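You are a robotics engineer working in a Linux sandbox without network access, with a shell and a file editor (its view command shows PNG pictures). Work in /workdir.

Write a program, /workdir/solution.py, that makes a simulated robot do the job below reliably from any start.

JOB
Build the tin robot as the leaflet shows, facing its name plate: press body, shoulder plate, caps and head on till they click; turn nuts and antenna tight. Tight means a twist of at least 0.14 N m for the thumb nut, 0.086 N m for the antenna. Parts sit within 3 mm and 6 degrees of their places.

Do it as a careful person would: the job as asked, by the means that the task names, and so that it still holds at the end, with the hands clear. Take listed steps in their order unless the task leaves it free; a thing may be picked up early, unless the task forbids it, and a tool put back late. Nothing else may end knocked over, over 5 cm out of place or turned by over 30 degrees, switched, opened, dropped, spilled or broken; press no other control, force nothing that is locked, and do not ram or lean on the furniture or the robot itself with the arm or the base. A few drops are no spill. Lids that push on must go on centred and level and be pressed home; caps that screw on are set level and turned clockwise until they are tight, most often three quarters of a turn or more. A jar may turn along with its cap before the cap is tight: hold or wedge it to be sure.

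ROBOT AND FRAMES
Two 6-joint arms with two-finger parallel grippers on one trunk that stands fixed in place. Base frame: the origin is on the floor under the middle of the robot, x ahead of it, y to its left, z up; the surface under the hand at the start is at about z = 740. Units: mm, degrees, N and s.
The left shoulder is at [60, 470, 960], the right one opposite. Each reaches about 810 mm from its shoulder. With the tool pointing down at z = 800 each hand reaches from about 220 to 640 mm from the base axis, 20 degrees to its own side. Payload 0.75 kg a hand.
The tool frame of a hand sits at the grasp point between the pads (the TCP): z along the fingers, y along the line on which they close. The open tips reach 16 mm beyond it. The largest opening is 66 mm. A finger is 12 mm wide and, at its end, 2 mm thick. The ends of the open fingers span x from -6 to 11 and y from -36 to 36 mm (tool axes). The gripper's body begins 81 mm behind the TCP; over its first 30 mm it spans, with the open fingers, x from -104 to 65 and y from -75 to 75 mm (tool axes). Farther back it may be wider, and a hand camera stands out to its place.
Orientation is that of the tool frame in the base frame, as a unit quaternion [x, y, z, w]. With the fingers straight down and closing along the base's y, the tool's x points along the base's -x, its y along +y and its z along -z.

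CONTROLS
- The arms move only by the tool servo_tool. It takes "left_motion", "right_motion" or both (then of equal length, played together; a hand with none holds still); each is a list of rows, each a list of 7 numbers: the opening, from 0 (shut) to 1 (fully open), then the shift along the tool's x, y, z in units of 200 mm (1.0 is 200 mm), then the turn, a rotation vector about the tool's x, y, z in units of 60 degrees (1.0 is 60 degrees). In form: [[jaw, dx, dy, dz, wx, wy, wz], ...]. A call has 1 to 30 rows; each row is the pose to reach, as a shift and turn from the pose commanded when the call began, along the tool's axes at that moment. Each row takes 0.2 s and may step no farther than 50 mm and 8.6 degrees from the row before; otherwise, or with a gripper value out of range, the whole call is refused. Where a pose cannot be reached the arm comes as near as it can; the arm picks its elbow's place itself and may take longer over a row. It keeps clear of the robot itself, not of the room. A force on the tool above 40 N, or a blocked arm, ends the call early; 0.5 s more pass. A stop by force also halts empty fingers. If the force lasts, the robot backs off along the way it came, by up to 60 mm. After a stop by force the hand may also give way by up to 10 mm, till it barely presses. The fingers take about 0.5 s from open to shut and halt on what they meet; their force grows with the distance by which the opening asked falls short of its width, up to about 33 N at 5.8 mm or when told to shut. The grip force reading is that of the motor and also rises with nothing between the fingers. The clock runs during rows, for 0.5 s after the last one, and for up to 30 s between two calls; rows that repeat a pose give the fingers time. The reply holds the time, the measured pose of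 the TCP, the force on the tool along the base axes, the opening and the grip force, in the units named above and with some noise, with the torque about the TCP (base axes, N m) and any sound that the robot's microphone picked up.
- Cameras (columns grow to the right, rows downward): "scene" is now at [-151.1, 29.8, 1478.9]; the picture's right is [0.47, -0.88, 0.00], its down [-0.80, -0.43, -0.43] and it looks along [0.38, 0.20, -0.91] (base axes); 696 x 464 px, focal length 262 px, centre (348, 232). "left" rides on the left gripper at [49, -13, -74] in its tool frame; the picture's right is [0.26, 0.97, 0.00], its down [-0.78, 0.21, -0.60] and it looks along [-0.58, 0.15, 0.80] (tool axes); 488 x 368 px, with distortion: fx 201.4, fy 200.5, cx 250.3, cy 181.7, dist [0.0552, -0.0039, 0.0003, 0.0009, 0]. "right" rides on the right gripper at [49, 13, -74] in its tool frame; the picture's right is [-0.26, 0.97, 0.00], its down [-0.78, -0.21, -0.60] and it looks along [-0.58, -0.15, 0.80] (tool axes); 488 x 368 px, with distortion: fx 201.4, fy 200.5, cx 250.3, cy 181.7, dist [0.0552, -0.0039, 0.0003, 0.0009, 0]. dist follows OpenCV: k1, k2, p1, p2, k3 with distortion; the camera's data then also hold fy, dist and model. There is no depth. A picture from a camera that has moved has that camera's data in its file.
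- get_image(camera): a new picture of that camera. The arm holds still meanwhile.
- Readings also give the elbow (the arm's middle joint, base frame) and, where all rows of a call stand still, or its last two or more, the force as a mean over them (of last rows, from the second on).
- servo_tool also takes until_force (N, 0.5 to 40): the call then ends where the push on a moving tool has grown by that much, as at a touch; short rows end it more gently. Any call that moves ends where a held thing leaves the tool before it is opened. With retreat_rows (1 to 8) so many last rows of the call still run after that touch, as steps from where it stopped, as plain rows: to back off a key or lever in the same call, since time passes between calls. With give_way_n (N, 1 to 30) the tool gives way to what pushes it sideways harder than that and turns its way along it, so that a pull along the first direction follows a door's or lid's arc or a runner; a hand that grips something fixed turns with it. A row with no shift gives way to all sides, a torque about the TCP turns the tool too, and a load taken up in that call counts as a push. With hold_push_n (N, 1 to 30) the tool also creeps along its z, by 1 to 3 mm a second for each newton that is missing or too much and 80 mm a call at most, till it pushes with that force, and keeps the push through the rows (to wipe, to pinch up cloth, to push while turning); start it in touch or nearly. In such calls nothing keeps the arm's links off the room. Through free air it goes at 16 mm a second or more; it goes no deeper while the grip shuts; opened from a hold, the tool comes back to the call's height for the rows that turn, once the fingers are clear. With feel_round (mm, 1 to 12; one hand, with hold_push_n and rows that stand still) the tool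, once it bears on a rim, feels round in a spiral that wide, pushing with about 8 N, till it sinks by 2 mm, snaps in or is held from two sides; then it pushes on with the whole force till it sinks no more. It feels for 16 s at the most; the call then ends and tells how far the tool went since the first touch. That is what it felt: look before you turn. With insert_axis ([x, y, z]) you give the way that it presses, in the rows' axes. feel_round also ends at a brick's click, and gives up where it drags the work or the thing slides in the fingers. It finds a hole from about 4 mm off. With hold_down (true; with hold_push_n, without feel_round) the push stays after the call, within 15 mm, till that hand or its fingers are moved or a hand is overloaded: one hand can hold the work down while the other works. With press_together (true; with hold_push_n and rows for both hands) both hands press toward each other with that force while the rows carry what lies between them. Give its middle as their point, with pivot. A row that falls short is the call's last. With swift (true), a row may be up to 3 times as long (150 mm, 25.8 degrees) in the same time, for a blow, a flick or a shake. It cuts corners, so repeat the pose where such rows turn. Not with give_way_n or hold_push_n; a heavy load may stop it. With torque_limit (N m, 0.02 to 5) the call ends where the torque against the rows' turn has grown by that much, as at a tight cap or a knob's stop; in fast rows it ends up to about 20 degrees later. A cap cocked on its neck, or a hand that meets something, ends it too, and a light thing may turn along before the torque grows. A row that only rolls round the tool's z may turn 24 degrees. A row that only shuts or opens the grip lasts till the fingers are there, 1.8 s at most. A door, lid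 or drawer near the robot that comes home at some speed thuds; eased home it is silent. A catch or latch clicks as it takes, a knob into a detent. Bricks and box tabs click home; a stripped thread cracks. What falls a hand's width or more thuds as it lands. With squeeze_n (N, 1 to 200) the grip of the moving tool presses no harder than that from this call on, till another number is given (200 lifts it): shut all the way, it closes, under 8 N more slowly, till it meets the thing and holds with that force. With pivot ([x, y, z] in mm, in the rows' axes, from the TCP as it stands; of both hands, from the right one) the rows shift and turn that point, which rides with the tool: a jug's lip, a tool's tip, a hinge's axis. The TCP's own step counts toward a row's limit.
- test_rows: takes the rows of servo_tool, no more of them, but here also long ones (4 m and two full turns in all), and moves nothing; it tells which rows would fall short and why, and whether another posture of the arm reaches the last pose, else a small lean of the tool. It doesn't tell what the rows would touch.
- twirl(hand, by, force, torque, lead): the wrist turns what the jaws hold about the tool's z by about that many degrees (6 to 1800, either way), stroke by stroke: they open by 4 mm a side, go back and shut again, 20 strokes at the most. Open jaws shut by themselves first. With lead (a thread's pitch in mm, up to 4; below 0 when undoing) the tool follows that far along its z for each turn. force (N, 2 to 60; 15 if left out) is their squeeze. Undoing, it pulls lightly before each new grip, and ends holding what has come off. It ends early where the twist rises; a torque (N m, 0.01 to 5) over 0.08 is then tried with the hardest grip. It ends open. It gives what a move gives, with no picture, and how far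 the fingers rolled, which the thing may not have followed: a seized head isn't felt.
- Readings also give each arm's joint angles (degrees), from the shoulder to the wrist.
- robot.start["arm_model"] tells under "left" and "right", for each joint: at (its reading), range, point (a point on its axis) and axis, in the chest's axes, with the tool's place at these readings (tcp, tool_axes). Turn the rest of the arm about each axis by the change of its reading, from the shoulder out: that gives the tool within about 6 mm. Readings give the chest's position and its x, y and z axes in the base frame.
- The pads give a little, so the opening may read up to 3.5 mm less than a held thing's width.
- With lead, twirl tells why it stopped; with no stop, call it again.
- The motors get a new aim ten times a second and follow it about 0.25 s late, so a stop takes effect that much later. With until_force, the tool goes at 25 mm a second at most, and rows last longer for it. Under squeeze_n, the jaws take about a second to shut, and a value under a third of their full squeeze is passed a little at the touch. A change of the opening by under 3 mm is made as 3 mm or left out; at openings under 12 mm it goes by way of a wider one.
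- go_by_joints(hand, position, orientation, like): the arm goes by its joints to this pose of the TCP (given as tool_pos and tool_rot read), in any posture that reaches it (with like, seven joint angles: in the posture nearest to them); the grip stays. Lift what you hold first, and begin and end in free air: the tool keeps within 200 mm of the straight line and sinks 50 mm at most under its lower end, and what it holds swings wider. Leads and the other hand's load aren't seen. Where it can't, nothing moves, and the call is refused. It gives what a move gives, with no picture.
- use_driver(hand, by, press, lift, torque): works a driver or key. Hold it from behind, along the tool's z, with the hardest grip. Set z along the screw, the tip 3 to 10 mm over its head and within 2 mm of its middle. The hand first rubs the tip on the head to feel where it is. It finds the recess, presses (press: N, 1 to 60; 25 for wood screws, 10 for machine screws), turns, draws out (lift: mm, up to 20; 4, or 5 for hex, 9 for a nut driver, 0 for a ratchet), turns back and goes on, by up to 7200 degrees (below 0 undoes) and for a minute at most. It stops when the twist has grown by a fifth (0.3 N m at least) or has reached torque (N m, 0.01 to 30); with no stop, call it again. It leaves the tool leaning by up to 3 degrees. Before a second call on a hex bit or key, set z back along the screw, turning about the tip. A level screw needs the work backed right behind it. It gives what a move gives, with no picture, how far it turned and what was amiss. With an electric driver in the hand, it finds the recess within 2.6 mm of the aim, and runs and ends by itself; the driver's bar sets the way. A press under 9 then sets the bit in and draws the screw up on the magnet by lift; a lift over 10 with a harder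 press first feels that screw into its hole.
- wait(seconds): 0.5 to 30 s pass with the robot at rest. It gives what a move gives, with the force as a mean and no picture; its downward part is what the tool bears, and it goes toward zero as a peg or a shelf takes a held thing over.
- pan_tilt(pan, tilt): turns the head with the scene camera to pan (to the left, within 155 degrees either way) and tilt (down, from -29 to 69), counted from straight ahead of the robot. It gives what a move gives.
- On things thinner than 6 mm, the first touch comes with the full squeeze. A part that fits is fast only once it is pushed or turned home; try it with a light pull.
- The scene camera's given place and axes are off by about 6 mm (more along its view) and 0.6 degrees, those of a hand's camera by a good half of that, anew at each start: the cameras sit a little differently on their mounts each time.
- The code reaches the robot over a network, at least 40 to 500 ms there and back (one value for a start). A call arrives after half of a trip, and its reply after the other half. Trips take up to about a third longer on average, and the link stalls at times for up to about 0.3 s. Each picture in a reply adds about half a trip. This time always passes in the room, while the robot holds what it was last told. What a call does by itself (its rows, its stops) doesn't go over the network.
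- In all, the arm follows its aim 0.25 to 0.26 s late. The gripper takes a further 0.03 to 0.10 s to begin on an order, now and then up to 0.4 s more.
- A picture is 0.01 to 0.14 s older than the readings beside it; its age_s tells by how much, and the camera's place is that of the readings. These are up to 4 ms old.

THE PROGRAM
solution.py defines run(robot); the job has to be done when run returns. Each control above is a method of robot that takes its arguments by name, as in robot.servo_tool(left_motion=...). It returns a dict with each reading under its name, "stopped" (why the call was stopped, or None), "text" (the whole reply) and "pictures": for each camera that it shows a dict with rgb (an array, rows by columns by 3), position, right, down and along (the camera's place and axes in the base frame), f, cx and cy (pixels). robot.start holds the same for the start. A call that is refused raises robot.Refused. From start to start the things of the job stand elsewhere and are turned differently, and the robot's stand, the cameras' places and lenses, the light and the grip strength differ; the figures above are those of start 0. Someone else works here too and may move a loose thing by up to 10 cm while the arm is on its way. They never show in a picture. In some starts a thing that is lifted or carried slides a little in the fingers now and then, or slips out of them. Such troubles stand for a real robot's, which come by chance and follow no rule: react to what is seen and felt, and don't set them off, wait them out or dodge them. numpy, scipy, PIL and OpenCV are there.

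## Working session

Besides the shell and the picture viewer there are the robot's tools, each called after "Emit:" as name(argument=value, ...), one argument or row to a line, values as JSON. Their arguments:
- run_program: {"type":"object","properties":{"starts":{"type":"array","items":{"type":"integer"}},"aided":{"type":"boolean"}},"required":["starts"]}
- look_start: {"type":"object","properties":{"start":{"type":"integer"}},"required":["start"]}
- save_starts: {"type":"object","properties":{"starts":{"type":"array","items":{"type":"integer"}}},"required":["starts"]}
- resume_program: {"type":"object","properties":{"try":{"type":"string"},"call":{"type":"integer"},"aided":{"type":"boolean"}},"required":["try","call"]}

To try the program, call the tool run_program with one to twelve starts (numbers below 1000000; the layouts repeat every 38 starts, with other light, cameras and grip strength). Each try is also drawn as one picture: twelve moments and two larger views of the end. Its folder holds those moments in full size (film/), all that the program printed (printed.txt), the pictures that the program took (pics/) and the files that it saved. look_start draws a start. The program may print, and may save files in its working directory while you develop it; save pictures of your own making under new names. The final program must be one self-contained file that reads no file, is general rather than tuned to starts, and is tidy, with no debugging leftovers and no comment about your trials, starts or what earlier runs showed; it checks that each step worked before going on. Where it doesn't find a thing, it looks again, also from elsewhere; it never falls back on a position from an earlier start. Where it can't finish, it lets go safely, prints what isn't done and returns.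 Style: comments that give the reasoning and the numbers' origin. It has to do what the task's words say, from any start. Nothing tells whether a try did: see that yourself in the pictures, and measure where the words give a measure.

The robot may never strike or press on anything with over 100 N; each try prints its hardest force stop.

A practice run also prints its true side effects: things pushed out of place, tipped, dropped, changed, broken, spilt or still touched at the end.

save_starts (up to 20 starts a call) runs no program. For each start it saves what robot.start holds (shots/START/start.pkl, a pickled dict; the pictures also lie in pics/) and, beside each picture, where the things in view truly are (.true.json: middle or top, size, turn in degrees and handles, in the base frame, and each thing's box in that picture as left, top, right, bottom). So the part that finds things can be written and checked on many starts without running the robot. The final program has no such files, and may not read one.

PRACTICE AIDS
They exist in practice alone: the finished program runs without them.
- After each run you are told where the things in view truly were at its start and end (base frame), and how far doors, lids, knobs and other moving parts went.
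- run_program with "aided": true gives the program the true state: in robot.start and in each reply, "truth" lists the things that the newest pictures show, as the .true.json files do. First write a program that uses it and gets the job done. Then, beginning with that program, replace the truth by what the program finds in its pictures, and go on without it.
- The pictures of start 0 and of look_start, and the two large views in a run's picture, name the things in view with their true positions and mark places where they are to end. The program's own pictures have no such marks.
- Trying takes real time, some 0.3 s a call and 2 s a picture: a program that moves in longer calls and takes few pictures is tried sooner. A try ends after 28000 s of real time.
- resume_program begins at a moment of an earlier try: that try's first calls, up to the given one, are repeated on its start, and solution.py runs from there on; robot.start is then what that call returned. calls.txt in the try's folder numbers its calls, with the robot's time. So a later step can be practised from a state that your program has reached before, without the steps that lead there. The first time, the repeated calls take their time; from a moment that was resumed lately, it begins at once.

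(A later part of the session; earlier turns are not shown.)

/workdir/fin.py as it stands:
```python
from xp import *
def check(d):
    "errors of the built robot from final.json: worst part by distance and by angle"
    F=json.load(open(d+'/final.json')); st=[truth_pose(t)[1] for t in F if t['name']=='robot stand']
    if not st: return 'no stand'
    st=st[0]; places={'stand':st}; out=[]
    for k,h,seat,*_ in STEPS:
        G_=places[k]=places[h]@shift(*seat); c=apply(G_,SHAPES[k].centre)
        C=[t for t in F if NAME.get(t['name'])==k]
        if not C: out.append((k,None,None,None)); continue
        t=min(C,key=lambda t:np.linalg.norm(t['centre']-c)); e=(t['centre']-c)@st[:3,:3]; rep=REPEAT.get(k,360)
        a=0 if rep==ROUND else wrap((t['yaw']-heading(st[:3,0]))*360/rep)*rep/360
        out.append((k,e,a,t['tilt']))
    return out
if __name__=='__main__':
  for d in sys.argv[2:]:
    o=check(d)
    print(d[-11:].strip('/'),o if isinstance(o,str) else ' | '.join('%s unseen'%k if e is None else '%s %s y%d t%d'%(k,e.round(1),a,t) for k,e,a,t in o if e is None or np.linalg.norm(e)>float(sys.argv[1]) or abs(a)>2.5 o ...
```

```bash
cd /workdir; cat src/g_find.py; cat xp.py; cat resume.py
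```

```text
# ---------------------------------------------------------------------------
# Finding the parts: the scene camera shows where something lies, and a hand's camera what it is.
# ---------------------------------------------------------------------------

def grown(mask, by):
    return cv2.dilate(mask.astype(np.uint8), cv2.getStructuringElement(cv2.MORPH_ELLIPSE, (2 * by + 1,) * 2)) > 0


def opened(mask, size):
    """The mask without what is thinner than `size` pixels."""
    return ndimage.grey_opening(mask, size)


def islands(mask):
    """The mask's connected pieces, the largest first, each as an array of pixels (column, row)."""
    labels, count = ndimage.label(mask, np.ones((3, 3)))
    return sorted((np.argwhere(labels == k + 1)[:, ::-1] for k in range(count)), key=len, reverse=True)


def posed(family, P):
    return [(P @ T, shape) for T, shape in family]


class View:
    """A picture with its camera's pose C, for comparing whole areas of colour."""

    def __init__(self, picture, C):
        self.picture, self.C, self.gains = picture, C, {}
        self.grid = np.dstack(np.meshgrid(np.arange(picture.width), np.arange(picture.height)))
        self.rays = (picture.rays(self.grid) @ C[:3, :3].T).reshape(picture.height, picture.width, 3)
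        # A hole or a small black thing takes on the hue round it, but it is darker than any shadow.
        light = picture.tint[..., 2]
        self.pit = ramp(ndimage.grey_closing(light, 13) - light, 0.3, 0.7)
        self.bare = ramp(np.hypot(*np.moveaxis(picture.tint[..., :2], 2, 0)), 0.16, 0.07) * ramp(light, -1.3, -0.9) * (1 - self.pit)
        self.green = self.bare > 0.4

    def ground(self, uv, height=0.0):
        """Where the pixels lie on a level this far above the table."""
        rays = self.picture.rays(uv) @ self.C[:3, :3].T
        return self.C[:3, 3] + rays * (TABLE_Z + height - self.C[2, 3]) / np.minimum(rays[:, 2:], -0.05)

    def pixels(self, points):
        return self.picture.project(apply(inv(self.C), points))

    def paint(self, bodies, window=np.s_[:, :], margin=0.0):
        """The colours that these posed shapes would show in a window of the picture; -1 where there is none."""
        rays = self.rays[window].reshape(-1, 3)
        depth, colours = (TABLE_Z - 10 - self.C[2, 3]) / np.minimum(rays[:, 2], -1e-6), np.full(len(rays), -1)
        for T, shape in bodies:
            d, c = (shape if margin else shape.painted).cast(apply(inv(T), self.C[:3, 3]), rays @ T[:3, :3], margin)
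            colours[d < depth] = c[d < depth]
            depth = np.minimum(depth, d)
        return colours.reshape(self.rays[window].shape[:2])

    def window(self, bodies, samples=999):
        """The part of the picture that holds the shapes, thinned out to about so many samples a side."""
        uv = self.pixels(np.concatenate([apply(T, shape.vertices) for T, shape in bodies]))
        low, high = (np.clip(c, 0, [self.picture.width, self.picture.height]).astype(int) for c in (uv.min(0) - 1, uv.max(0) + 2))
        step = 1 + (high - low).max() // samples
        return np.s_[low[1]:high[1]:step, low[0]:high[0]:step]

    def gain(self, colour):
        """What a pixel says for a shape that has this colour there: 1.3 if it has it too, -1 if it is bare table."""
        if colour not in self.gains:
            like = self.picture.likeness
            if colour == HOLE:
                # A hole shows its dark wall or the table, but not the bright paint round it.
                gain = 0.3 + np.maximum(1 - np.max([like(c) for c in (RED, BLUE, YELLOW, ORANGE)], axis=0), self.pit)
            elif colour == BLACK:
                gain = 0.3 + np.maximum(like(colour), self.pit) - 1.3 * self.bare
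            else:
                # Steel mirrors the table, so the table's colour says less against it.
                gain = 0.3 + like(colour) * (1 - self.pit) - (0.7 if colour == STEEL else 1.3) * self.bare
            self.gains[colour] = gain.astype(np.float32)
        return self.gains[colour]


class Draft:
    """One answer to what a blob is: a part with its riders, at the pose P."""

    def __init__(self, part, family, rest, P):
        self.part, self.family, self.rest, self.P = part, family, rest, P

    def settle(self, view, blob):
        """Slides the draft to where it explains the most. Returns False if its size or main colour rules it out."""
        # The first pass only centres it, since its size in the picture changes with its place.
        for nudges in ([0], np.linspace(-0.4, 0.4, 9)):
            bodies = posed(self.family, self.P)
            window = view.window(bodies, 3 * len(nudges) + 10)
            colours, area = view.paint(bodies, window), window[0].step ** 2
            uv, colours = view.grid[window][colours >= 0], colours[colours >= 0]
            main = np.bincount(np.r_[colours, TABLE]).argmax()
            # Of a steel part, the blob may hold no more than the face that doesn't mirror the table.
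            if not (0.35 < len(uv) * area / len(blob) < (5 if main == STEEL else 2.8)
                    and view.picture.likeness(main)[blob[:, 1], blob[:, 0]].mean() > 0.12):
                return False
            shifts = blob.mean(0) - uv.mean(0) + np.array(list(product(nudges, nudges))) * math.sqrt(len(uv) * area)
            gains = area * sum(sample(view.gain(c), uv[colours == c][:, None] + shifts).sum(0) for c in np.unique(colours))
            self.gain = gains.max()
            self.move(view, view.pixels(apply(self.P, self.part.shape.centre)) + shifts[gains.argmax()], self.P)
        return True

    def move(self, view, uv, P):
        """Lays the draft on the table with its middle at a pixel, turned as P is."""
        M = P @ inv(self.rest)
        spot = view.ground(uv, apply(self.rest, self.part.shape.centre)[2] - TABLE_Z)[0]
        self.P = shift(*spot[:2]) @ turn(Z, heading([M[0, 0] + M[1, 1], M[1, 0] - M[0, 1]])) @ self.rest

    def sharpen(self, view, fingers):
        """Fits the draft's edges, with some freedom off the table for a camera that isn't calibrated yet."""
        middle = shift(*apply(self.P, self.part.shape.centre))
        guess = Guess(middle)
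        sightings = [Sighting(view.picture, shape, [inv(view.C), guess, inv(middle) @ T]) for T, shape in posed(self.family, self.P)]
        Belief((guess, [4, 4, 5, 2, 2, 9])).fit(sightings + fingers, (8, 4, 2))
        self.support = max(s.support for s in sightings)
        self.show(view, guess.value @ inv(middle) @ self.P)

    def show(self, view, fitted):
        """Paints the draft at the pose that was fitted, and sums up what the picture says for it."""
        self.fitted, bodies = fitted, posed(self.family, fitted)
        self.move(view, view.pixels(apply(fitted, self.part.shape.centre)), fitted)
        window = view.window(bodies)
        self.colours = np.full(view.green.shape, -1)
        self.colours[window] = view.paint(bodies, window)
        self.gain = sum(view.gain(c)[self.colours == c].sum() for c in np.unique(self.colours) if c >= 0)
        self.quality = self.gain / 1.3 / max((self.colours >= 0).sum(), 1)
        return self

    def reversed(self, view):
        """The draft turned end for end within the same outline, so that only its marks can tell the two apart."""
        middle = self.part.shape.centre
        fitted = self.fitted @ shift(*middle) @ turn(self.rest[2, :3], 180) @ shift(*-middle)
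        return Draft(self.part, self.family, self.rest, None).show(view, fitted)

    def same(self, other):
        if other.rest is not self.rest:
            return False
        repeat = REPEAT.get(self.part.kind, 360) if abs(self.rest[2, 2]) > 0.9 else 180 if self.part.kind in ENDS_ALIKE else 360
        return abs(wrap(heading((self.P @ inv(other.P))[:3, 0]) * 360 / repeat)) * repeat / 360 < 20

    def lead_over(self, other, view):
        """How many pixels speak for this draft against the other, leaving out slivers along the edges."""
        differ = opened(self.colours != other.colours, 2)
        own, rival = self.colours[differ], other.colours[differ]
        # Brightness counts for a third, as it changes with the shade.
        mine, theirs, seen = (tint * [1, 1, 0.3] for tint in (TINTS[own], TINTS[rival], view.picture.tint[differ]))
        votes = ((2 * seen - mine - theirs) * (mine - theirs)).sum(1) / (((mine - theirs) ** 2).sum(1) + 1e-6)
        holes = (own == HOLE) * 1 - (rival == HOLE)
        return np.where(holes, holes * (2 * view.pit[differ] - 1), np.clip(votes, -1, 1)).sum()


class Finder(Scene):
    # Till the parts are found, the hands stay above the tallest of them, the stand's rods.
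    UNKNOWN = (shift(500, 0, TABLE_Z), Shape(box(1000, 2000, 0, 100, BLACK)))
    SURE = 12       # A wrong draft leads by a few pixels at the most.
    sought = ()     # The parts that the last search did not find.
    scene_error = np.eye(4)     # The scene camera's true pose in the frame of its given one.

    def family(self, root):
        return [(inv(root.T) @ part.T, part.shape) for part in self.kit if part.root is root]

    def missing(self):
        return [part for part in self.kit if part.host is None and not part.guess]

    def identify(self, view, blob, fingers):
        """The draft that explains the blob best, with its lead over the next best; None if there is none."""
        ways = {(part.kind, *(up.round(1) + 0)): (part, up) for part in self.kit if part.host is None for up in part.ups}
        drafts = []
        for part, up in ways.values():
            family, rest = self.family(part), resting(part.shape, up)
            for yaw in range(0, REPEAT.get(part.kind, 360) if abs(up[2]) > 0.9 else 360, 15):
                draft = Draft(part, family, rest, None)
                draft.move(view, blob.mean(0), turn(Z, yaw) @ rest)
                if draft.settle(view, blob):
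                    drafts.append(draft)
                elif yaw == 0:
                    break
        best = []
        for draft in sorted(drafts, key=lambda draft: -draft.gain):
            if (sum(other.rest is draft.rest for other in best) < 4 and len(best) < 12
                    and draft.gain > 0.4 * max([other.gain for other in best] + [0]) and not any(map(draft.same, best))):
                best.append(draft)
        for draft in best:
            draft.sharpen(view, fingers)
        best = sorted((draft for draft in best if draft.support > 0.45), key=lambda draft: -draft.gain)
        best[1:1] = [draft.reversed(view) for draft in best[:1]]
        best = [draft for k, draft in enumerate(best) if not any(map(draft.same, best[:k]))]
        for draft in best:
            draft.lead = min((draft.lead_over(other, view) for other in best if other is not draft), default=99)
        note_drafts(view, blob, best)
        return max(best, key=lambda draft: draft.lead, default=None)

    def beyond_table(self, points):
        return (points[..., :2] @ self.table[:, :2].T + self.table[:, 2]).max(-1)

    def scan(self, arm, point, hunches):
        """Finds what the arm's last picture shows besides the known parts.

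        A thing that is partly hidden, or that could as well be another, waits for a better view. If there
        is such a thing near the point, its place is returned, and what it seems to be is added to `hunches`."""
        picture, C = arm.picture, arm.T @ arm.mount.value
        known = sorted((part for part in self.parts if not isinstance(part.root.host, Arm)
                        and 0 < apply(inv(C), part.centre)[2] < 330
                        and picture.inside(picture.project(apply(inv(C), part.centre)))), key=lambda part: -part.shape.radius)
        if known:
            found = self.fit([arm], known, (8, 4, 2), 20)
            known = [part for part in known if found[part] > FOUND or part in self.hidden or part.built]
        view, fingers = View(picture, arm.T @ arm.mount.value), self.fingers(arm, arm)
        hiding = [(view.C @ follow(s.chain)[0], s.shape) for s in fingers]
        blocked = grown(view.paint(hiding, margin=1.0) >= 0, 3) | ~picture.inside(view.grid, 2)
        # The leaflet's place is known only roughly, so its outline is taken from the picture: a wide area without green.
        behind = (view.paint(self.fixtures[:2], margin=15.0) >= 0) & grown(opened(~opened(view.green, 5), 35), 3)
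        behind |= self.beyond_table(view.ground(view.grid)).reshape(blocked.shape) > 60
        rest = ~view.green & ~blocked & ~behind & (view.paint([(part.T, part.shape) for part in known], margin=3.0) < 0)
        tried = []

        def blobs(mask):
            for blob in islands(opened(mask, 2)):
                spot = view.ground(blob.mean(0), 12)[0]
                # The smallest part covers 200 square millimetres, and steel may show only by half.
                if (len(blob) > 30 and len(blob) * (apply(inv(view.C), spot)[2] / picture.f[0]) ** 2 > 100
                        and np.linalg.norm(spot - view.C[:3, 3]) < 330 and self.beyond_table(spot) < 10):
                    yield blob, spot, np.linalg.norm(view.ground(blob, 12) - point, axis=1).min() < 35

        # Things that overlap in the picture are told apart by their colours.
        for colour in (None, BLUE, RED, YELLOW, WOOD, BLACK, None):
            for blob, spot, wanted in blobs(rest if colour is None else rest & (picture.likeness(colour) > 0.5)):
                if not self.missing() or any(np.linalg.norm(spot - other) < 8 for other in tried):
                    continue
                tried.append(spot)
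                draft = self.identify(view, blob, fingers)
                # A piece of a large part can look like a small one, so a small one has to be seen whole.
                if (not draft or draft.lead <= self.SURE and not wanted
                        or grown(blocked, 1)[draft.colours >= 0].mean() > 0.2 * (draft.part.shape.radius > 45)):
                    continue
                part = self.adopt(arm, draft, known)
                if part and draft.lead > self.SURE:
                    known += [member for member in self.kit if member.root is part]
                    rest &= ~grown(draft.colours >= 0, 3)
                    note('  found', part.kind, part.centre, part.T[2, :3], heading(part.T[:3, 0]))
                elif part:
                    hunches.append((draft.lead, part, part.T))
                    self.forget(part)
        return next((spot for _, spot, wanted in blobs(rest) if wanted and self.missing()), None)

    def adopt(self, arm, draft, seen):
        """Takes the draft for a known part of its kind that should be near there, or else for a missing one."""
        kin = [part for part in self.kit if part.kind == draft.part.kind and part.host is None and part not in seen]
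        spot = apply(draft.P, draft.part.shape.centre)
        kin = [part for part in kin if part.guess and np.linalg.norm(part.centre - spot) < 45] + [part for part in kin if not part.guess]
        if not kin:
            return None
< truncated lines 255-314 >
...=np.sum)
        slope, offset = np.polyfit(foot[near, 1], foot[near, 0], 1)
        y = (foot[near, 1].min() + foot[near, 1].max()) / 2
        self.fixtures[1:] = [(shift(slope * y + offset, y, TABLE_Z) @ turn(Z, -heading([1, slope])), LEAFLET)]

    def calibrate(self, view):
        """The hands' cameras have placed the parts to some 2 mm, which tells where the scene camera truly is."""
        camera = Guess(view.C)
        Belief((camera, [6, 6, 10, 0.6, 0.6, 0.6])).fit(
            [Sighting(view.picture, part.shape, [Back(camera), part.T]) for part in self.parts], (9, 6, 3, 2))
        self.scene_error = inv(view.picture.read) @ camera.value
        note('scene', to_step(self.scene_error), self.fixtures[1][0][:2, 3])
        self.map_table(View(view.picture, camera.value))
        note('leaflet', self.fixtures[1][0][:2, 3])

    def gone(self, view, part):
        """Whether the scene picture shows bare table where the part should be, give or take 15 mm."""
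        bodies = posed(self.family(part), part.T)
        window = view.window(bodies)
        own = view.paint(bodies, window) >= 0
        return own.any() and grown(opened(~view.green, 2), 4)[window][own].mean() < 0.4

    def leads(self, view):
        """Points at which the scene picture shows something besides the known parts."""
        known = view.paint([body for body in self.obstacles() if body is not self.UNKNOWN], margin=9.0) >= 0
        inside = self.beyond_table(view.ground(view.grid)).reshape(known.shape) < -8
        blobs = islands(opened(~view.green & inside & ~known & ~view.arms, 2))
        return [view.ground(blob.mean(0), 12)[0] for blob in blobs if len(blob) > 7]

    def blind_spots(self, view):
        """Points round which the scene picture doesn't show all of the table, the most hidden first."""
        grid = np.array(list(product(range(220, 800, 95), range(-650, 800, 95), [TABLE_Z + 12])))
        round_about = (grid[:, None] + np.array(list(product(*[range(-45, 46, 15)] * 2, [-12])))).reshape(-1, 3)
        free = self.beyond_table(round_about) < 0
        for T, shape in self.obstacles():
            if shape is not self.UNKNOWN[1]:
                free &= shape.gaps(apply(inv(T), round_about + 5 * Z), np.zeros(len(free))) > 12
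        hidden = (sample(~view.green * np.float32(1), view.pixels(round_about)) * free).reshape(len(grid), -1).mean(1)
        return [grid[k] for k in np.argsort(-hidden) if hidden[k] > 0.03]

    def take_stock(self, needed):
        """Checks that the loose parts are still where they were, and looks for the missing ones.

        Only for the parts that are `needed` does it also search what the scene camera can't see."""
        if self.table is not None:
            view = self.overview()
            for part in self.parts:
                if part.host is None and self.gone(view, part):
                    note('gone', part.kind, part.centre)
                    self.forget(part)
        if not any(part in needed or part not in self.sought for part in self.missing()):
            return
        for arm in self.arms:
            self.park(arm)
        self.left.call('pan_tilt', pan=0, tilt=50)
        view, visited, first = self.overview(), [self.left.T[:3, 3]], self.scene_error is Finder.scene_error
        if first:
            self.map_table(view)

        def fresh(points):
            return [p for p in points if cdist([p], visited).min() > 20
                    and min(np.linalg.norm((p - arm.linkage.shoulder)[:2]) for arm in self.arms) < 800]

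        self.fixtures.append(self.UNKNOWN)
        try:
            while self.missing():
                points = sorted(fresh(self.leads(view)), key=lambda p: np.linalg.norm(p - visited[-1]))
                if not points and any(part in needed for part in self.missing()):
                    points = fresh(self.blind_spots(view))
                if not points:
                    break
                visited.append(points[0])
                note('lead', points[0], len(points), [part.kind for part in self.missing()][:4])
                self.inspect(points[0])
        finally:
            self.fixtures.pop()
        if first:
            self.calibrate(view)
        self.sought = self.missing()
        for part in self.sought:
            self.lose(part)

    def seek(self, arm, part):
        """The part is not where it was thought to be; it may still be in the picture."""
        point, root = part.centre, part.root
        self.forget(root)
        self.scan(arm, point, [])
        if not root.guess:
            raise Trouble('the %s is not where it was' % root.kind)
# helpers for experiments
import dev
from dev import *
import pickle as _p
class G: n=0; t0=time.time(); quiet=False
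def note(*a):
    if not G.quiet: open('out.txt','a').write('%d '%G.n+' '.join('%.2f'%x if isinstance(x,float) else str(x) for x in a)+'\n')
def note_joints(arm):
    if G.quiet: return
    import re
    T,ax,pt=arm.linkage.frames(arm.q); M=np.array(eval(re.search(arm.side+r'_ft_torque: (\[.*?\])',arm.text).group(1)))
    tau=np.cross(ax,T[:3,3]-pt)@arm.force/1000+ax@M
    open('joints.txt','a').write(' '.join('%.3f'%x for x in np.r_[G.n,arm.side=='left',arm.sure,arm.q,arm.aim,arm.lean,tau])+'\n')
def note_fit(sc,viewers,views,parts,found,seen,jump):
    if G.quiet: return
    note('    fit',''.join(v.side[0] for v in viewers),' '.join('%s %.2f/%d'%(p.kind,found[p],seen[p]) for p in parts),'jump %.1f'%jump)
    for v,S in zip(viewers,views): cv2.imwrite('ov_%04d%s.jpg'%(G.n,v.side[0]),overlay(S,2,False))
def note_drafts(view,blob,best):
    note('    blob',len(blob),view.ground(blob.mean(0),12)[0][:2].round(),' | '.join('%s %s %d g%d q%.2f l%d'%(d.part.kind,'xyz'[np.abs(d.rest[2,:3]).argmax()]+'+-'[int(d.rest[2,:3].sum()<0)],heading((d.P@inv(d.rest))[:3,0]),d.gain,d.quality,d.lead) for d in sorted(best,key=lambda d:-d.lead)[:3]))
def note_error(e):
    if not isinstance(e,Trouble):
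        import traceback; note('EXCEPTION',traceback.format_exc())
def note_view(sc,arm,point):
    if not G.quiet: sc.truth=sc.robot.truth; save(sc,'view',point)
def note_stage(sc,tag):
    if G.quiet: return
    sc.truth=sc.robot.truth; save(sc,tag)
    k=tag.split()[-1]
    if sc.truth and tag.startswith('done'):
        for cam in ('left',): 
            note('   truth',[(np.round(to_step(inv(truth_pose(st)[1])@truth_pose(t)[1]),1).tolist()) for st in sc.truth if st['name']=='robot stand' for t in sc.truth if NAME.get(t['name'])==k and t['foot_top_z'][0]>750])
def report(sc):
    seen={}
    def grab(cam):
        sc.robot.get_image(camera=cam)
        for t in sc.robot.truth or []: seen[t['name'],tuple(np.round(t['centre']))]=t
    grab('scene'); st=sc.built('stand')
    for arm,yaw,z in ((sc.left,0,200),(sc.right,0,200)):
        p=st.T[:3,3]+z*Z; f=heading(p-arm.linkage.shoulder)
        for pitch,d in product((45,30,60),(200,240,280)):
            q=arm.posture(sc.aimed(arm,p,downward(p,f+yaw,pitch),d,(0,-.5)))
            if q is not None and sc.gaps(arm,arm.balls(q),sc.obstacles()).min()>15:
                sc.travel(arm,q,66); grab(arm.side); sc.park(arm); break
    json.dump(list(seen.values()),open('final.json','w'))
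for _k in ('note_error','note_stage','note','note_joints','note_fit','note_drafts','note_view'): setattr(dev,_k,globals()[_k])
class Rec:
    "wraps the robot: counts calls and logs"
    def __init__(s,robot,n0=0): s.r=robot; s.start=robot.start; s.Refused=robot.Refused; G.n=n0; s.truth=robot.start.get('truth'); s.log=open('log.txt','a'); s.last=robot.start
    def __getattr__(s,k):
        f=getattr(s.r,k)
        def call(**kw):
            t0=time.time()
            try: r=f(**kw)
            except s.Refused as e:
                note('REFUSED',k,e); raise
            G.n+=1; s.last=r
            if r.get('truth'): s.truth=r['truth']
            if G.n<8 and r.get('truth') and kw.get('camera')=='scene': json.dump(r['truth'],open('/workdir/lay/%d.json'%(int(os.getcwd().split('start')[-1])%38),'w'))
            t=r['text']; s.log.write('#%d %s %s real %.1f\n%s\n'%(G.n,k,{a:(b if 'motion' not in a else len(b)) for a,b in kw.items()},time.time()-t0,t if k!='get_image' else '')); s.log.flush()
            extra=[l for l in t.split('\n') if l and k!='get_image' and not l.startswith(('time_s','left_','right_','chest','head pan','left joints allow','right joints allow'))]
            if extra: note('  >>',k,' | '.join(extra)[:400])
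            return r
        return call
class _P(_p.Pickler):
    def persistent_id(s,o):
        if isinstance(o,Rec): return 'robot'
        if o is Finder.UNKNOWN: return 'unknown'
        if isinstance(o,Shape):
            for k,v in SHAPES.items():
                if o is v: return 'shape:'+k
        if isinstance(o,Grip):
            for k,v in GRIPS.items():
                if o in v: return 'grip:%s:%d'%(k,v.index(o))
class _U(_p.Unpickler):
    def persistent_load(s,i): return s.robot if i=='robot' else Finder.UNKNOWN if i=='unknown' else SHAPES[i[6:]] if i[0]=='s' else GRIPS[i.split(':')[1]][int(i.split(':')[2])]
def save(obj,tag='',point=None):
    obj.point=point
    for a in obj.arms: a.picture.maps={}
    _P(open('ck_%d.pkl'%G.n,'wb')).dump((G.n,obj)); note('CHECKPOINT',tag,'real %.0f'%(time.time()-G.t0))
def load(path,robot=None):
    u=_U(open('/workdir/runs/'+path,'rb')); u.robot=robot; G.n,obj=u.load()
    new=[Step(*s) for s in STEPS]
    for a,b in zip(getattr(obj,'steps',[]),new):
        a.__dict__.update({k:v for k,v in b.__dict__.items() if k not in('part','spin','done')})
    for a in obj.arms: a.__dict__.setdefault('clicks',0); a.picture.maps={}
    if hasattr(obj.left,'grasp') and not hasattr(obj.left.grasp.grip,'flat'): obj.left.grasp.grip.flat=False; obj.left.grasp.grip.short=0
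    for p in obj.kit: p.__dict__.setdefault('ups',RESTS[p.kind][:1])
    return obj
def stub(sc,things,extra=()):
    for n,T in [truth_pose(t) for t in things if t['name'] in NAME]+list(extra):
        if n not in('key','panel'): sc.lay(Part(n),T)
def hull(pts): return ConvexHull(np.array(pts,float)).equations
class Aided(Builder):
    def seek(s,arm,part):
        c=[truth_pose(t)[1] for t in s.robot.truth if NAME.get(t['name'])==part.kind]
        note('SEEK',part.kind,len(c))
        if c and part.host is None: s.lay(part,min(c,key=lambda T:np.linalg.norm(T[:3,3]-part.T[:3,3])))
        s.fit([arm],[part],(12,8,4,2),30)
def setup4(robot):
    sc=Aided(robot); R=lambda k,up,x,y,yaw:(k,shift(x,y)@turn(Z,yaw)@resting(SHAPES[k],np.array(up,float)))
    things=json.load(open('/workdir/shots/4/pics/000_scene.true.json'))['things']
    stub(sc,things,[R('shoulder',Z,328.4,-37.9,65),R('head',Y,364+3,-385-7,-30),R('cap',Z,534,-101,0),R('cap',Z,640,-215,0),R('antenna',Y,594,-110,66),R('rack',Z,635.3,361.8,-84)])
    rack=sc.parts[-1]
    for n,T in [truth_pose(t) for t in things]:
        if n in('key','panel'): sc.put(Part(n),rack,inv(rack.T)@T,[1,.5,.5,2,1,1])
    sc.parts[0].built=True
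    sc.fixtures=[(shift(712,156,740),LEAFLET)]; sc.table=hull([(270,-620),(270,790),(980,790),(980,-620)])
    sc.steps=[Step(*s) for s in STEPS]
    return sc
def nearest(sc,step):
    step.part=min((p for p in sc.parts if p.kind==step.kind and not p.built),key=lambda p:np.linalg.norm(p.centre-sc.left.linkage.shoulder))
def do(sc,k):
    step=sc.steps[k]; nearest(sc,step); sc.fetch(step.part,sc.final_grasps(step)); save(sc,'held %d %s'%(k,step.kind))
    v=sc.put_on(step); save(sc,'in %d'%k)
    if step.finish=='screw': sc.screw(step)
    else:
        if step.finish=='press': sc.press(step)
        sc.leave(step,v)
    save(sc,'done %d %s'%(k,step.kind))
def why(sc,arm,part,g,P=None,obs=None):
    P=part.T if P is None else P; T=sc.tool_for(P,g); q=arm.posture(T)
    if q is None: return 'ik'
    way=[q]+[arm.posture(U,q,2.0) for U in (T@shift(0,0,-20),T@shift(0,0,-sc.BACK),raised(T,30))]
    if any(p is None for p in way): return 'ik2'
    b=np.concatenate([arm.balls(p,g.gape) for p in way[:3]])
    o=['low %.1f self %.1f'%(b[:,2].min()-740,part.shape.gaps(apply(inv(P),b[:,:3]),b[:,3]).min())]
    for p in sc.parts:
        d=p.shape.gaps(apply(inv(p.T),b[:,:3]),b[:,3]).min()
        if d<6 and p is not part: o.append('%s %.1f'%(p.kind,d))
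    o.append('fix %.1f'%min(s.gaps(apply(inv(U),b[:,:3]),b[:,3]).min() for U,s in sc.fixtures)); o.append('tab %.1f'%(b[:,2]-b[:,3]-740)[b[:,3]>=5].min())
    return ' '.join(o)
def why_seat(sc,step,g):
    arm=sc.left; out=[]
    for spin in range(0,360,max(REPEAT.get(step.kind,360),90)):
        way=[arm.posture(sc.goal(step,d,spin)@g.H,None,3.) for d in (step.gates[0]+20,step.gates[0],step.gates[0]/2,0)]
        if any(q is None for q in way): out.append('ik'); continue
        b=np.concatenate([arm.balls(q,g.grip.width+6) for q in way])
        out.append(str([(p.kind,round(float(d),1)) for p in sc.parts if p is not step.part for d in [p.shape.gaps(apply(inv(p.T),b[:,:3]),b[:,3]).min()] if d<4]))
    return out
def dry(sc,verbose=True):
    fin=lambda g:g.grip.final and not g.tilt; moves=0; fails=[]; t0=time.time()
    site=sc.choose_site(); st=sc.built('stand'); cor=sc.corridor(st.T[:2,3],site)
    if np.linalg.norm(site-st.T[:2,3])>=25:
        for p in sc.loose():
            if sc.within(p,cor):
                try: a,g,P=sc.next_move(p,[g for g in grasps(p.kind) if fin(g)],cor); sc.lay(p,P); moves+=1
                except Trouble as e: fails.append('clear '+p.kind)
        sc.lay(st,shift(*(site-st.T[:2,3]))@st.T)
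    clear=moves
    for step in sc.steps:
        nearest(sc,step); t=time.time(); f=sc.final_grasps(step); p=step.part
        try:
            for n in range(5):
                a,g,P=sc.next_move(p,f)
                if verbose: print(step.kind,a.side,g.grip.centre,g.spin,g.tilt,p.centre,P is not None and P[:3,3],'%.1f'%(time.time()-t))
                if P is None: break
                sc.lay(p,P); moves+=1
            else: fails.append('loop '+p.kind)
        except Trouble as e:
            fails.append(p.kind)
            if verbose:
                print(e,p.centre,time.time()-t)
                for g in grasps(p.kind):
                    if (g.tilt==0 or p.T[2,2]<.5 and abs(g.tilt) in (40,50)) and g.spin%180==0 and verbose>1: print('    ',g.grip.centre,g.spin,g.tilt,[why(sc,a,p,g) for a in sc.arms],why_seat(sc,step,g) if g.tilt==0 else '')
        sc.put(p,sc.built(step.host),step.seat,np.ones(6)); p.built=True
    return site,clear,moves,fails,round(time.time()-t0)
def tr(robot,name,sc=None):
    robot.get_image(camera='right'); 
    note('TRUTH',[(t['centre'],t['yaw'],t['tilt'],t['foot_top_z']) for t in robot.truth if name in t['name']])
sc=load('052_start1/ck_510.pkl',robot)
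step=sc.steps[10]; step.part=p=sc.first('panel'); arm=sc.left
sc.fetch(p,sc.final_grasps(step))
sc.travel(arm,arm.posture(downward((540,380,790),20)@turn(X,35))); arm.grip(40); sc.lose(p)
try: sc.attempt(sc.carry_out,step)
except Trouble as e: print(e)
note_stage(sc,'end'); sc.finish(); report(sc)
```

```bash
cd /workdir; sed -n 252,318p src/g_find.py; cat sm.sh; grep -E "peck|scrub|lined up|CHECKPOINT|slid" runs/056_start45/out.txt | sed -n '/held motor/,$p' | cut -c1-190 | head -50
```

```text
        kin = [part for part in kin if part.guess and np.linalg.norm(part.centre - spot) < 45] + [part for part in kin if not part.guess]
        if not kin:
            return None
        part, saved = kin[0], self.belief.save()
        before = dict(vars(part))
        self.lay(part, draft.P, 25, 10)
        # The right shape has some 70 to 85 % of its edges in the picture, a wrong one up to 55 %.
        if self.fit([arm], [member for member in self.kit if member.root is part], (4, 2))[part] > 0.6:
            return part
        self.belief.restore(saved)
        vars(part).update(before)
        return None

    def viewpoint(self, arm, point, yaws, pitches):
        facing = heading(point - arm.linkage.shoulder)
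        for yaw, pitch, distance in product(yaws, pitches, (225, 255, 290)):
            q = arm.posture(self.aimed(arm, point, downward(point, facing + yaw, pitch), distance, (0, -0.4)))
            if q is not None and self.gaps(arm, arm.balls(q, Arm.FULL), self.obstacles(), ()).min() > 15:
                return q
        return None

    def inspect(self, point):
        """Looks at a point from above, then from round about, till it is clear what lies there."""
        arms = sorted(self.arms, key=lambda arm: np.linalg.norm(point - arm.linkage.shoulder) + 120 * self.parked(arm))
        hunches, aslant, views = [], (30, 20, 10, 0, 40), 0
        for arm, (yaws, pitches) in product(arms, (((0, 25, -25), (0, 12, 25, 40)), ((60, 40), aslant), ((-60, -40), aslant),
                                                   ((0, 15, -15), aslant), ((130, 100), aslant), ((-130, -100), aslant))):
            q = self.viewpoint(arm, point, yaws, pitches) if views < 6 else None
            if q is not None:
                self.park(arm.other)
                self.travel(arm, q, Arm.FULL)
                arm.shoot()
                note_view(self, arm, point)
                point, views = self.scan(arm, point, hunches), views + 1
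                if point is None:
                    return
        for _, part, T in sorted(hunches, key=lambda hunch: -hunch[0])[:1]:
            if not part.guess:
                note('  hunch', part.kind, T[:3, 3])
                self.lay(part, T, 6, 4)

    def overview(self):
        """A picture of the whole table, with the pixels that the arms cover."""
        picture = Picture(self.robot.get_image(camera='scene')['pictures']['scene'])
        view = View(picture, picture.read @ self.scene_error)
        view.arms = np.zeros_like(view.green)
        for *centre, radius in np.concatenate([arm.balls() for arm in self.arms]):
            way = centre - view.C[:3, 3]
            view.arms |= view.rays @ unit(way) > math.cos((radius + 25) / np.linalg.norm(way))
        return view

    def map_table(self, view):
        """The table is the hull of the largest green area, and the leaflet the largest white area on it."""
        top = cv2.convexHull(islands(opened(view.green, 3))[0].astype(np.int32))
        self.table = ConvexHull(view.ground(top)[:, :2]).equations
        tint = view.picture.tint
        white = (tint[..., 0] + tint[..., 1] > 0.15) & (np.abs(tint[..., 0] - tint[..., 1]) < 0.2) & (tint[..., 2] > 0.05)
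        white &= cv2.fillConvexPoly(np.zeros(white.shape, np.uint8), top, 1) > 0
        sheet = islands(ndimage.binary_closing(white, np.ones((3, 3))))[0]
        foot = view.ground([(u, sheet[sheet[:, 0] == u, 1].max() + 0.5) for u in np.unique(sheet[:, 0])])
        # Parts in front of the leaflet notch its foot line, so the line that the most points lie on is taken.
        lines = [(a, unit(b - a)) for a, b in zip(foot, foot[len(foot) // 3:])]
        near = max((np.abs(np.cross(way, foot - a)[:, 2]) < 6 for a, way in lines), key=np.sum)
        slope, offset = np.polyfit(foot[near, 1], foot[near, 0], 1)
        y = (foot[near, 1].min() + foot[near, 1].max()) / 2
        self.fixtures[1:] = [(shift(slope * y + offset, y, TABLE_Z) @ turn(Z, -heading([1, slope])), LEAFLET)]

#!/bin/bash
# summary of a batch
for d in /workdir/runs/$1_start*; do echo "== $(basename $d) $(grep -c 'CHECKPOINT done' $d/out.txt) steps; scrubs $(grep -c ' scrub 0.50' $d/out.txt) moves $(grep -c ' move ' $d/out.txt) real $(grep 'CHECKPOINT end' $d/out.txt | awk '{print $NF}')"
grep -h "TROUBLE\|EXCEPTION\| gone \|too wide\|nudged\|hunch\|shadowed\|REFUSED\|thud\|crack" $d/out.txt | sed 's/  */ /g; s/ real [0-9]*//; s/CHECKPOINT //' | cut -c1-130 | head -${2:-12}; grep -h "could not\|not clearly\|Giving" $d/printed.txt | cut -c1-100; [ -f $d/final.json ] && python /workdir/fin.py 2.3 $d | cut -c1-300; done
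457 CHECKPOINT held motor real 1281
463   lined up 46.08 [0.87 0.25 0.   0.44 0.34 0.03] [0.27 0.27 0.3  0.36 0.46 0.35]
464   peck depth 4.0 push 1.4 [ 0.41  0.27  0.    0.19 -0.07 -0.05] [0. 0. 0.]
465   slid 20.40 20.51 [ 0.15  0.02  0.    0.05 -0.02  0.07] 2.41
466   peck depth 0.5 push 13.2 [ 0.55  0.41  0.    0.11 -0.31 -0.09] [0. 0. 0.]
467   peck depth 0.3 push 12.2 [-0.25  0.54  0.    0.07  0.08 -0.08] [-0.28 -0.21  0.  ]
468   scrub 0.50 depth -0.1 push 0.5 [ 2.11  0.47  0.    0.11 -0.56 -0.09] [ 4.6 -3.7  0.5]
469   scrub 1.00 depth -0.1 push 3.9 [ 0.95  0.09  0.    0.1  -0.33  0.26] [-5.5  5.5  3.9]
470   scrub 1.50 depth -0.2 push 3.4 [ 1.91  0.33  0.    0.09 -0.18  0.8 ] [-5.7  2.6  3.4]
471   scrub 2.00 depth -0.2 push 0.9 [ 2.62  0.41  0.   -0.05 -0.89  0.66] [ 4.7 -5.2  0.9]
472   scrub 2.50 depth -0.3 push 4.7 [ 0.37  1.33  0.    0.19 -0.75  1.44] [-3.5  4.   4.7]
473   scrub 3.00 depth -0.0 push 4.0 [ 3.81  0.57  0.    0.04 -0.53  1.96] [-5.   4.5  4. ]
478   peck depth 0.9 push 16.6 [ 0.56  0.22  0.   -0.01 -0.52  0.24] [0. 0. 0.]
480   peck depth 1.0 push 16.3 [ 0.39  0.17  0.    0.14 -0.21  0.09] [-0.28 -0.11  0.  ]
481   scrub 0.50 depth -0.1 push 1.2 [ 1.44  0.02  0.    0.03 -0.92 -0.04] [ 5.2 -4.7  1.2]
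482   scrub 1.00 depth -0.2 push 3.2 [ 1.3  -0.16  0.    0.04 -0.69  0.12] [-3.9  4.9  3.2]
483   scrub 1.50 depth -0.2 push 3.9 [ 2.53 -0.31  0.    0.01 -0.29  0.5 ] [-4.4  3.7  3.9]
484   scrub 2.00 depth -0.6 push -0.3 [ 1.5   0.94  0.    0.2  -0.65  1.16] [ 3.9 -3.  -0.3]
485   scrub 2.50 depth -0.5 push 4.4 [ 0.21  1.52  0.    0.4  -0.76  1.4 ] [-3.   3.2  4.4]
486   scrub 3.00 depth 0.5 push 7.9 [-0.54 -1.06  0.    0.09  0.41  1.16] [-10.8   7.2   8. ]
490   peck depth 0.4 push 10.9 [ 0.57 -0.73  0.    0.01 -0.36  0.16] [0. 0. 0.]
492   peck depth 1.0 push 16.8 [ 0.69  0.85  0.    0.   -0.62  0.  ] [-0.29  0.37  0.  ]
493   scrub 0.50 depth -0.5 push 0.4 [ 1.31  0.74  0.    0.11 -0.67  0.01] [ 5.4 -4.7  0.4]
494   scrub 1.00 depth -0.4 push 4.0 [ 0.47  0.89  0.    0.09 -0.42  0.26] [-5.8  5.4  4. ]
495   scrub 1.50 depth -0.3 push 5.2 [ 2.61  1.69  0.    0.21 -0.24  0.43] [-6.4  4.   5.2]
496   scrub 2.00 depth -0.2 push 1.2 [-0.52  0.78  0.   -0.05 -0.19  0.92] [ 3.1 -2.2  1.2]
497   scrub 2.50 depth 0.1 push 4.3 [-0.68  0.1   0.    0.11 -0.42  1.43] [-5.2  5.4  4.3]
498   scrub 3.00 depth 0.5 push 7.2 [-0.29 -0.04  0.    0.06  0.23  1.18] [-11.4   7.3   7.3]
501 CHECKPOINT TROUBLE the motor does not go in real 1531
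504 CHECKPOINT TROUBLE the left arm was stopped: stopped in row 24 (left hand): the held thing left the tool; the commanded pose is now the measured one real 1541
514 CHECKPOINT view real 1553
516 CHECKPOINT view real 1558
518 CHECKPOINT view real 1566
520 CHECKPOINT view real 1569
522 CHECKPOINT view real 1574
525 CHECKPOINT view real 1585
528 CHECKPOINT TROUBLE the motor is not where it was real 1595
536 CHECKPOINT view real 1606
538 CHECKPOINT view real 1610
540 CHECKPOINT view real 1619
542 CHECKPOINT view real 1623
544 CHECKPOINT view real 1629
547 CHECKPOINT view real 1642
550 CHECKPOINT TROUBLE the motor is not where it was real 1652
558 CHECKPOINT view real 1665
560 CHECKPOINT view real 1669
562 CHECKPOINT view real 1679
564 CHECKPOINT view real 1684
566 CHECKPOINT view real 1691
569 CHECKPOINT view real 1704
```

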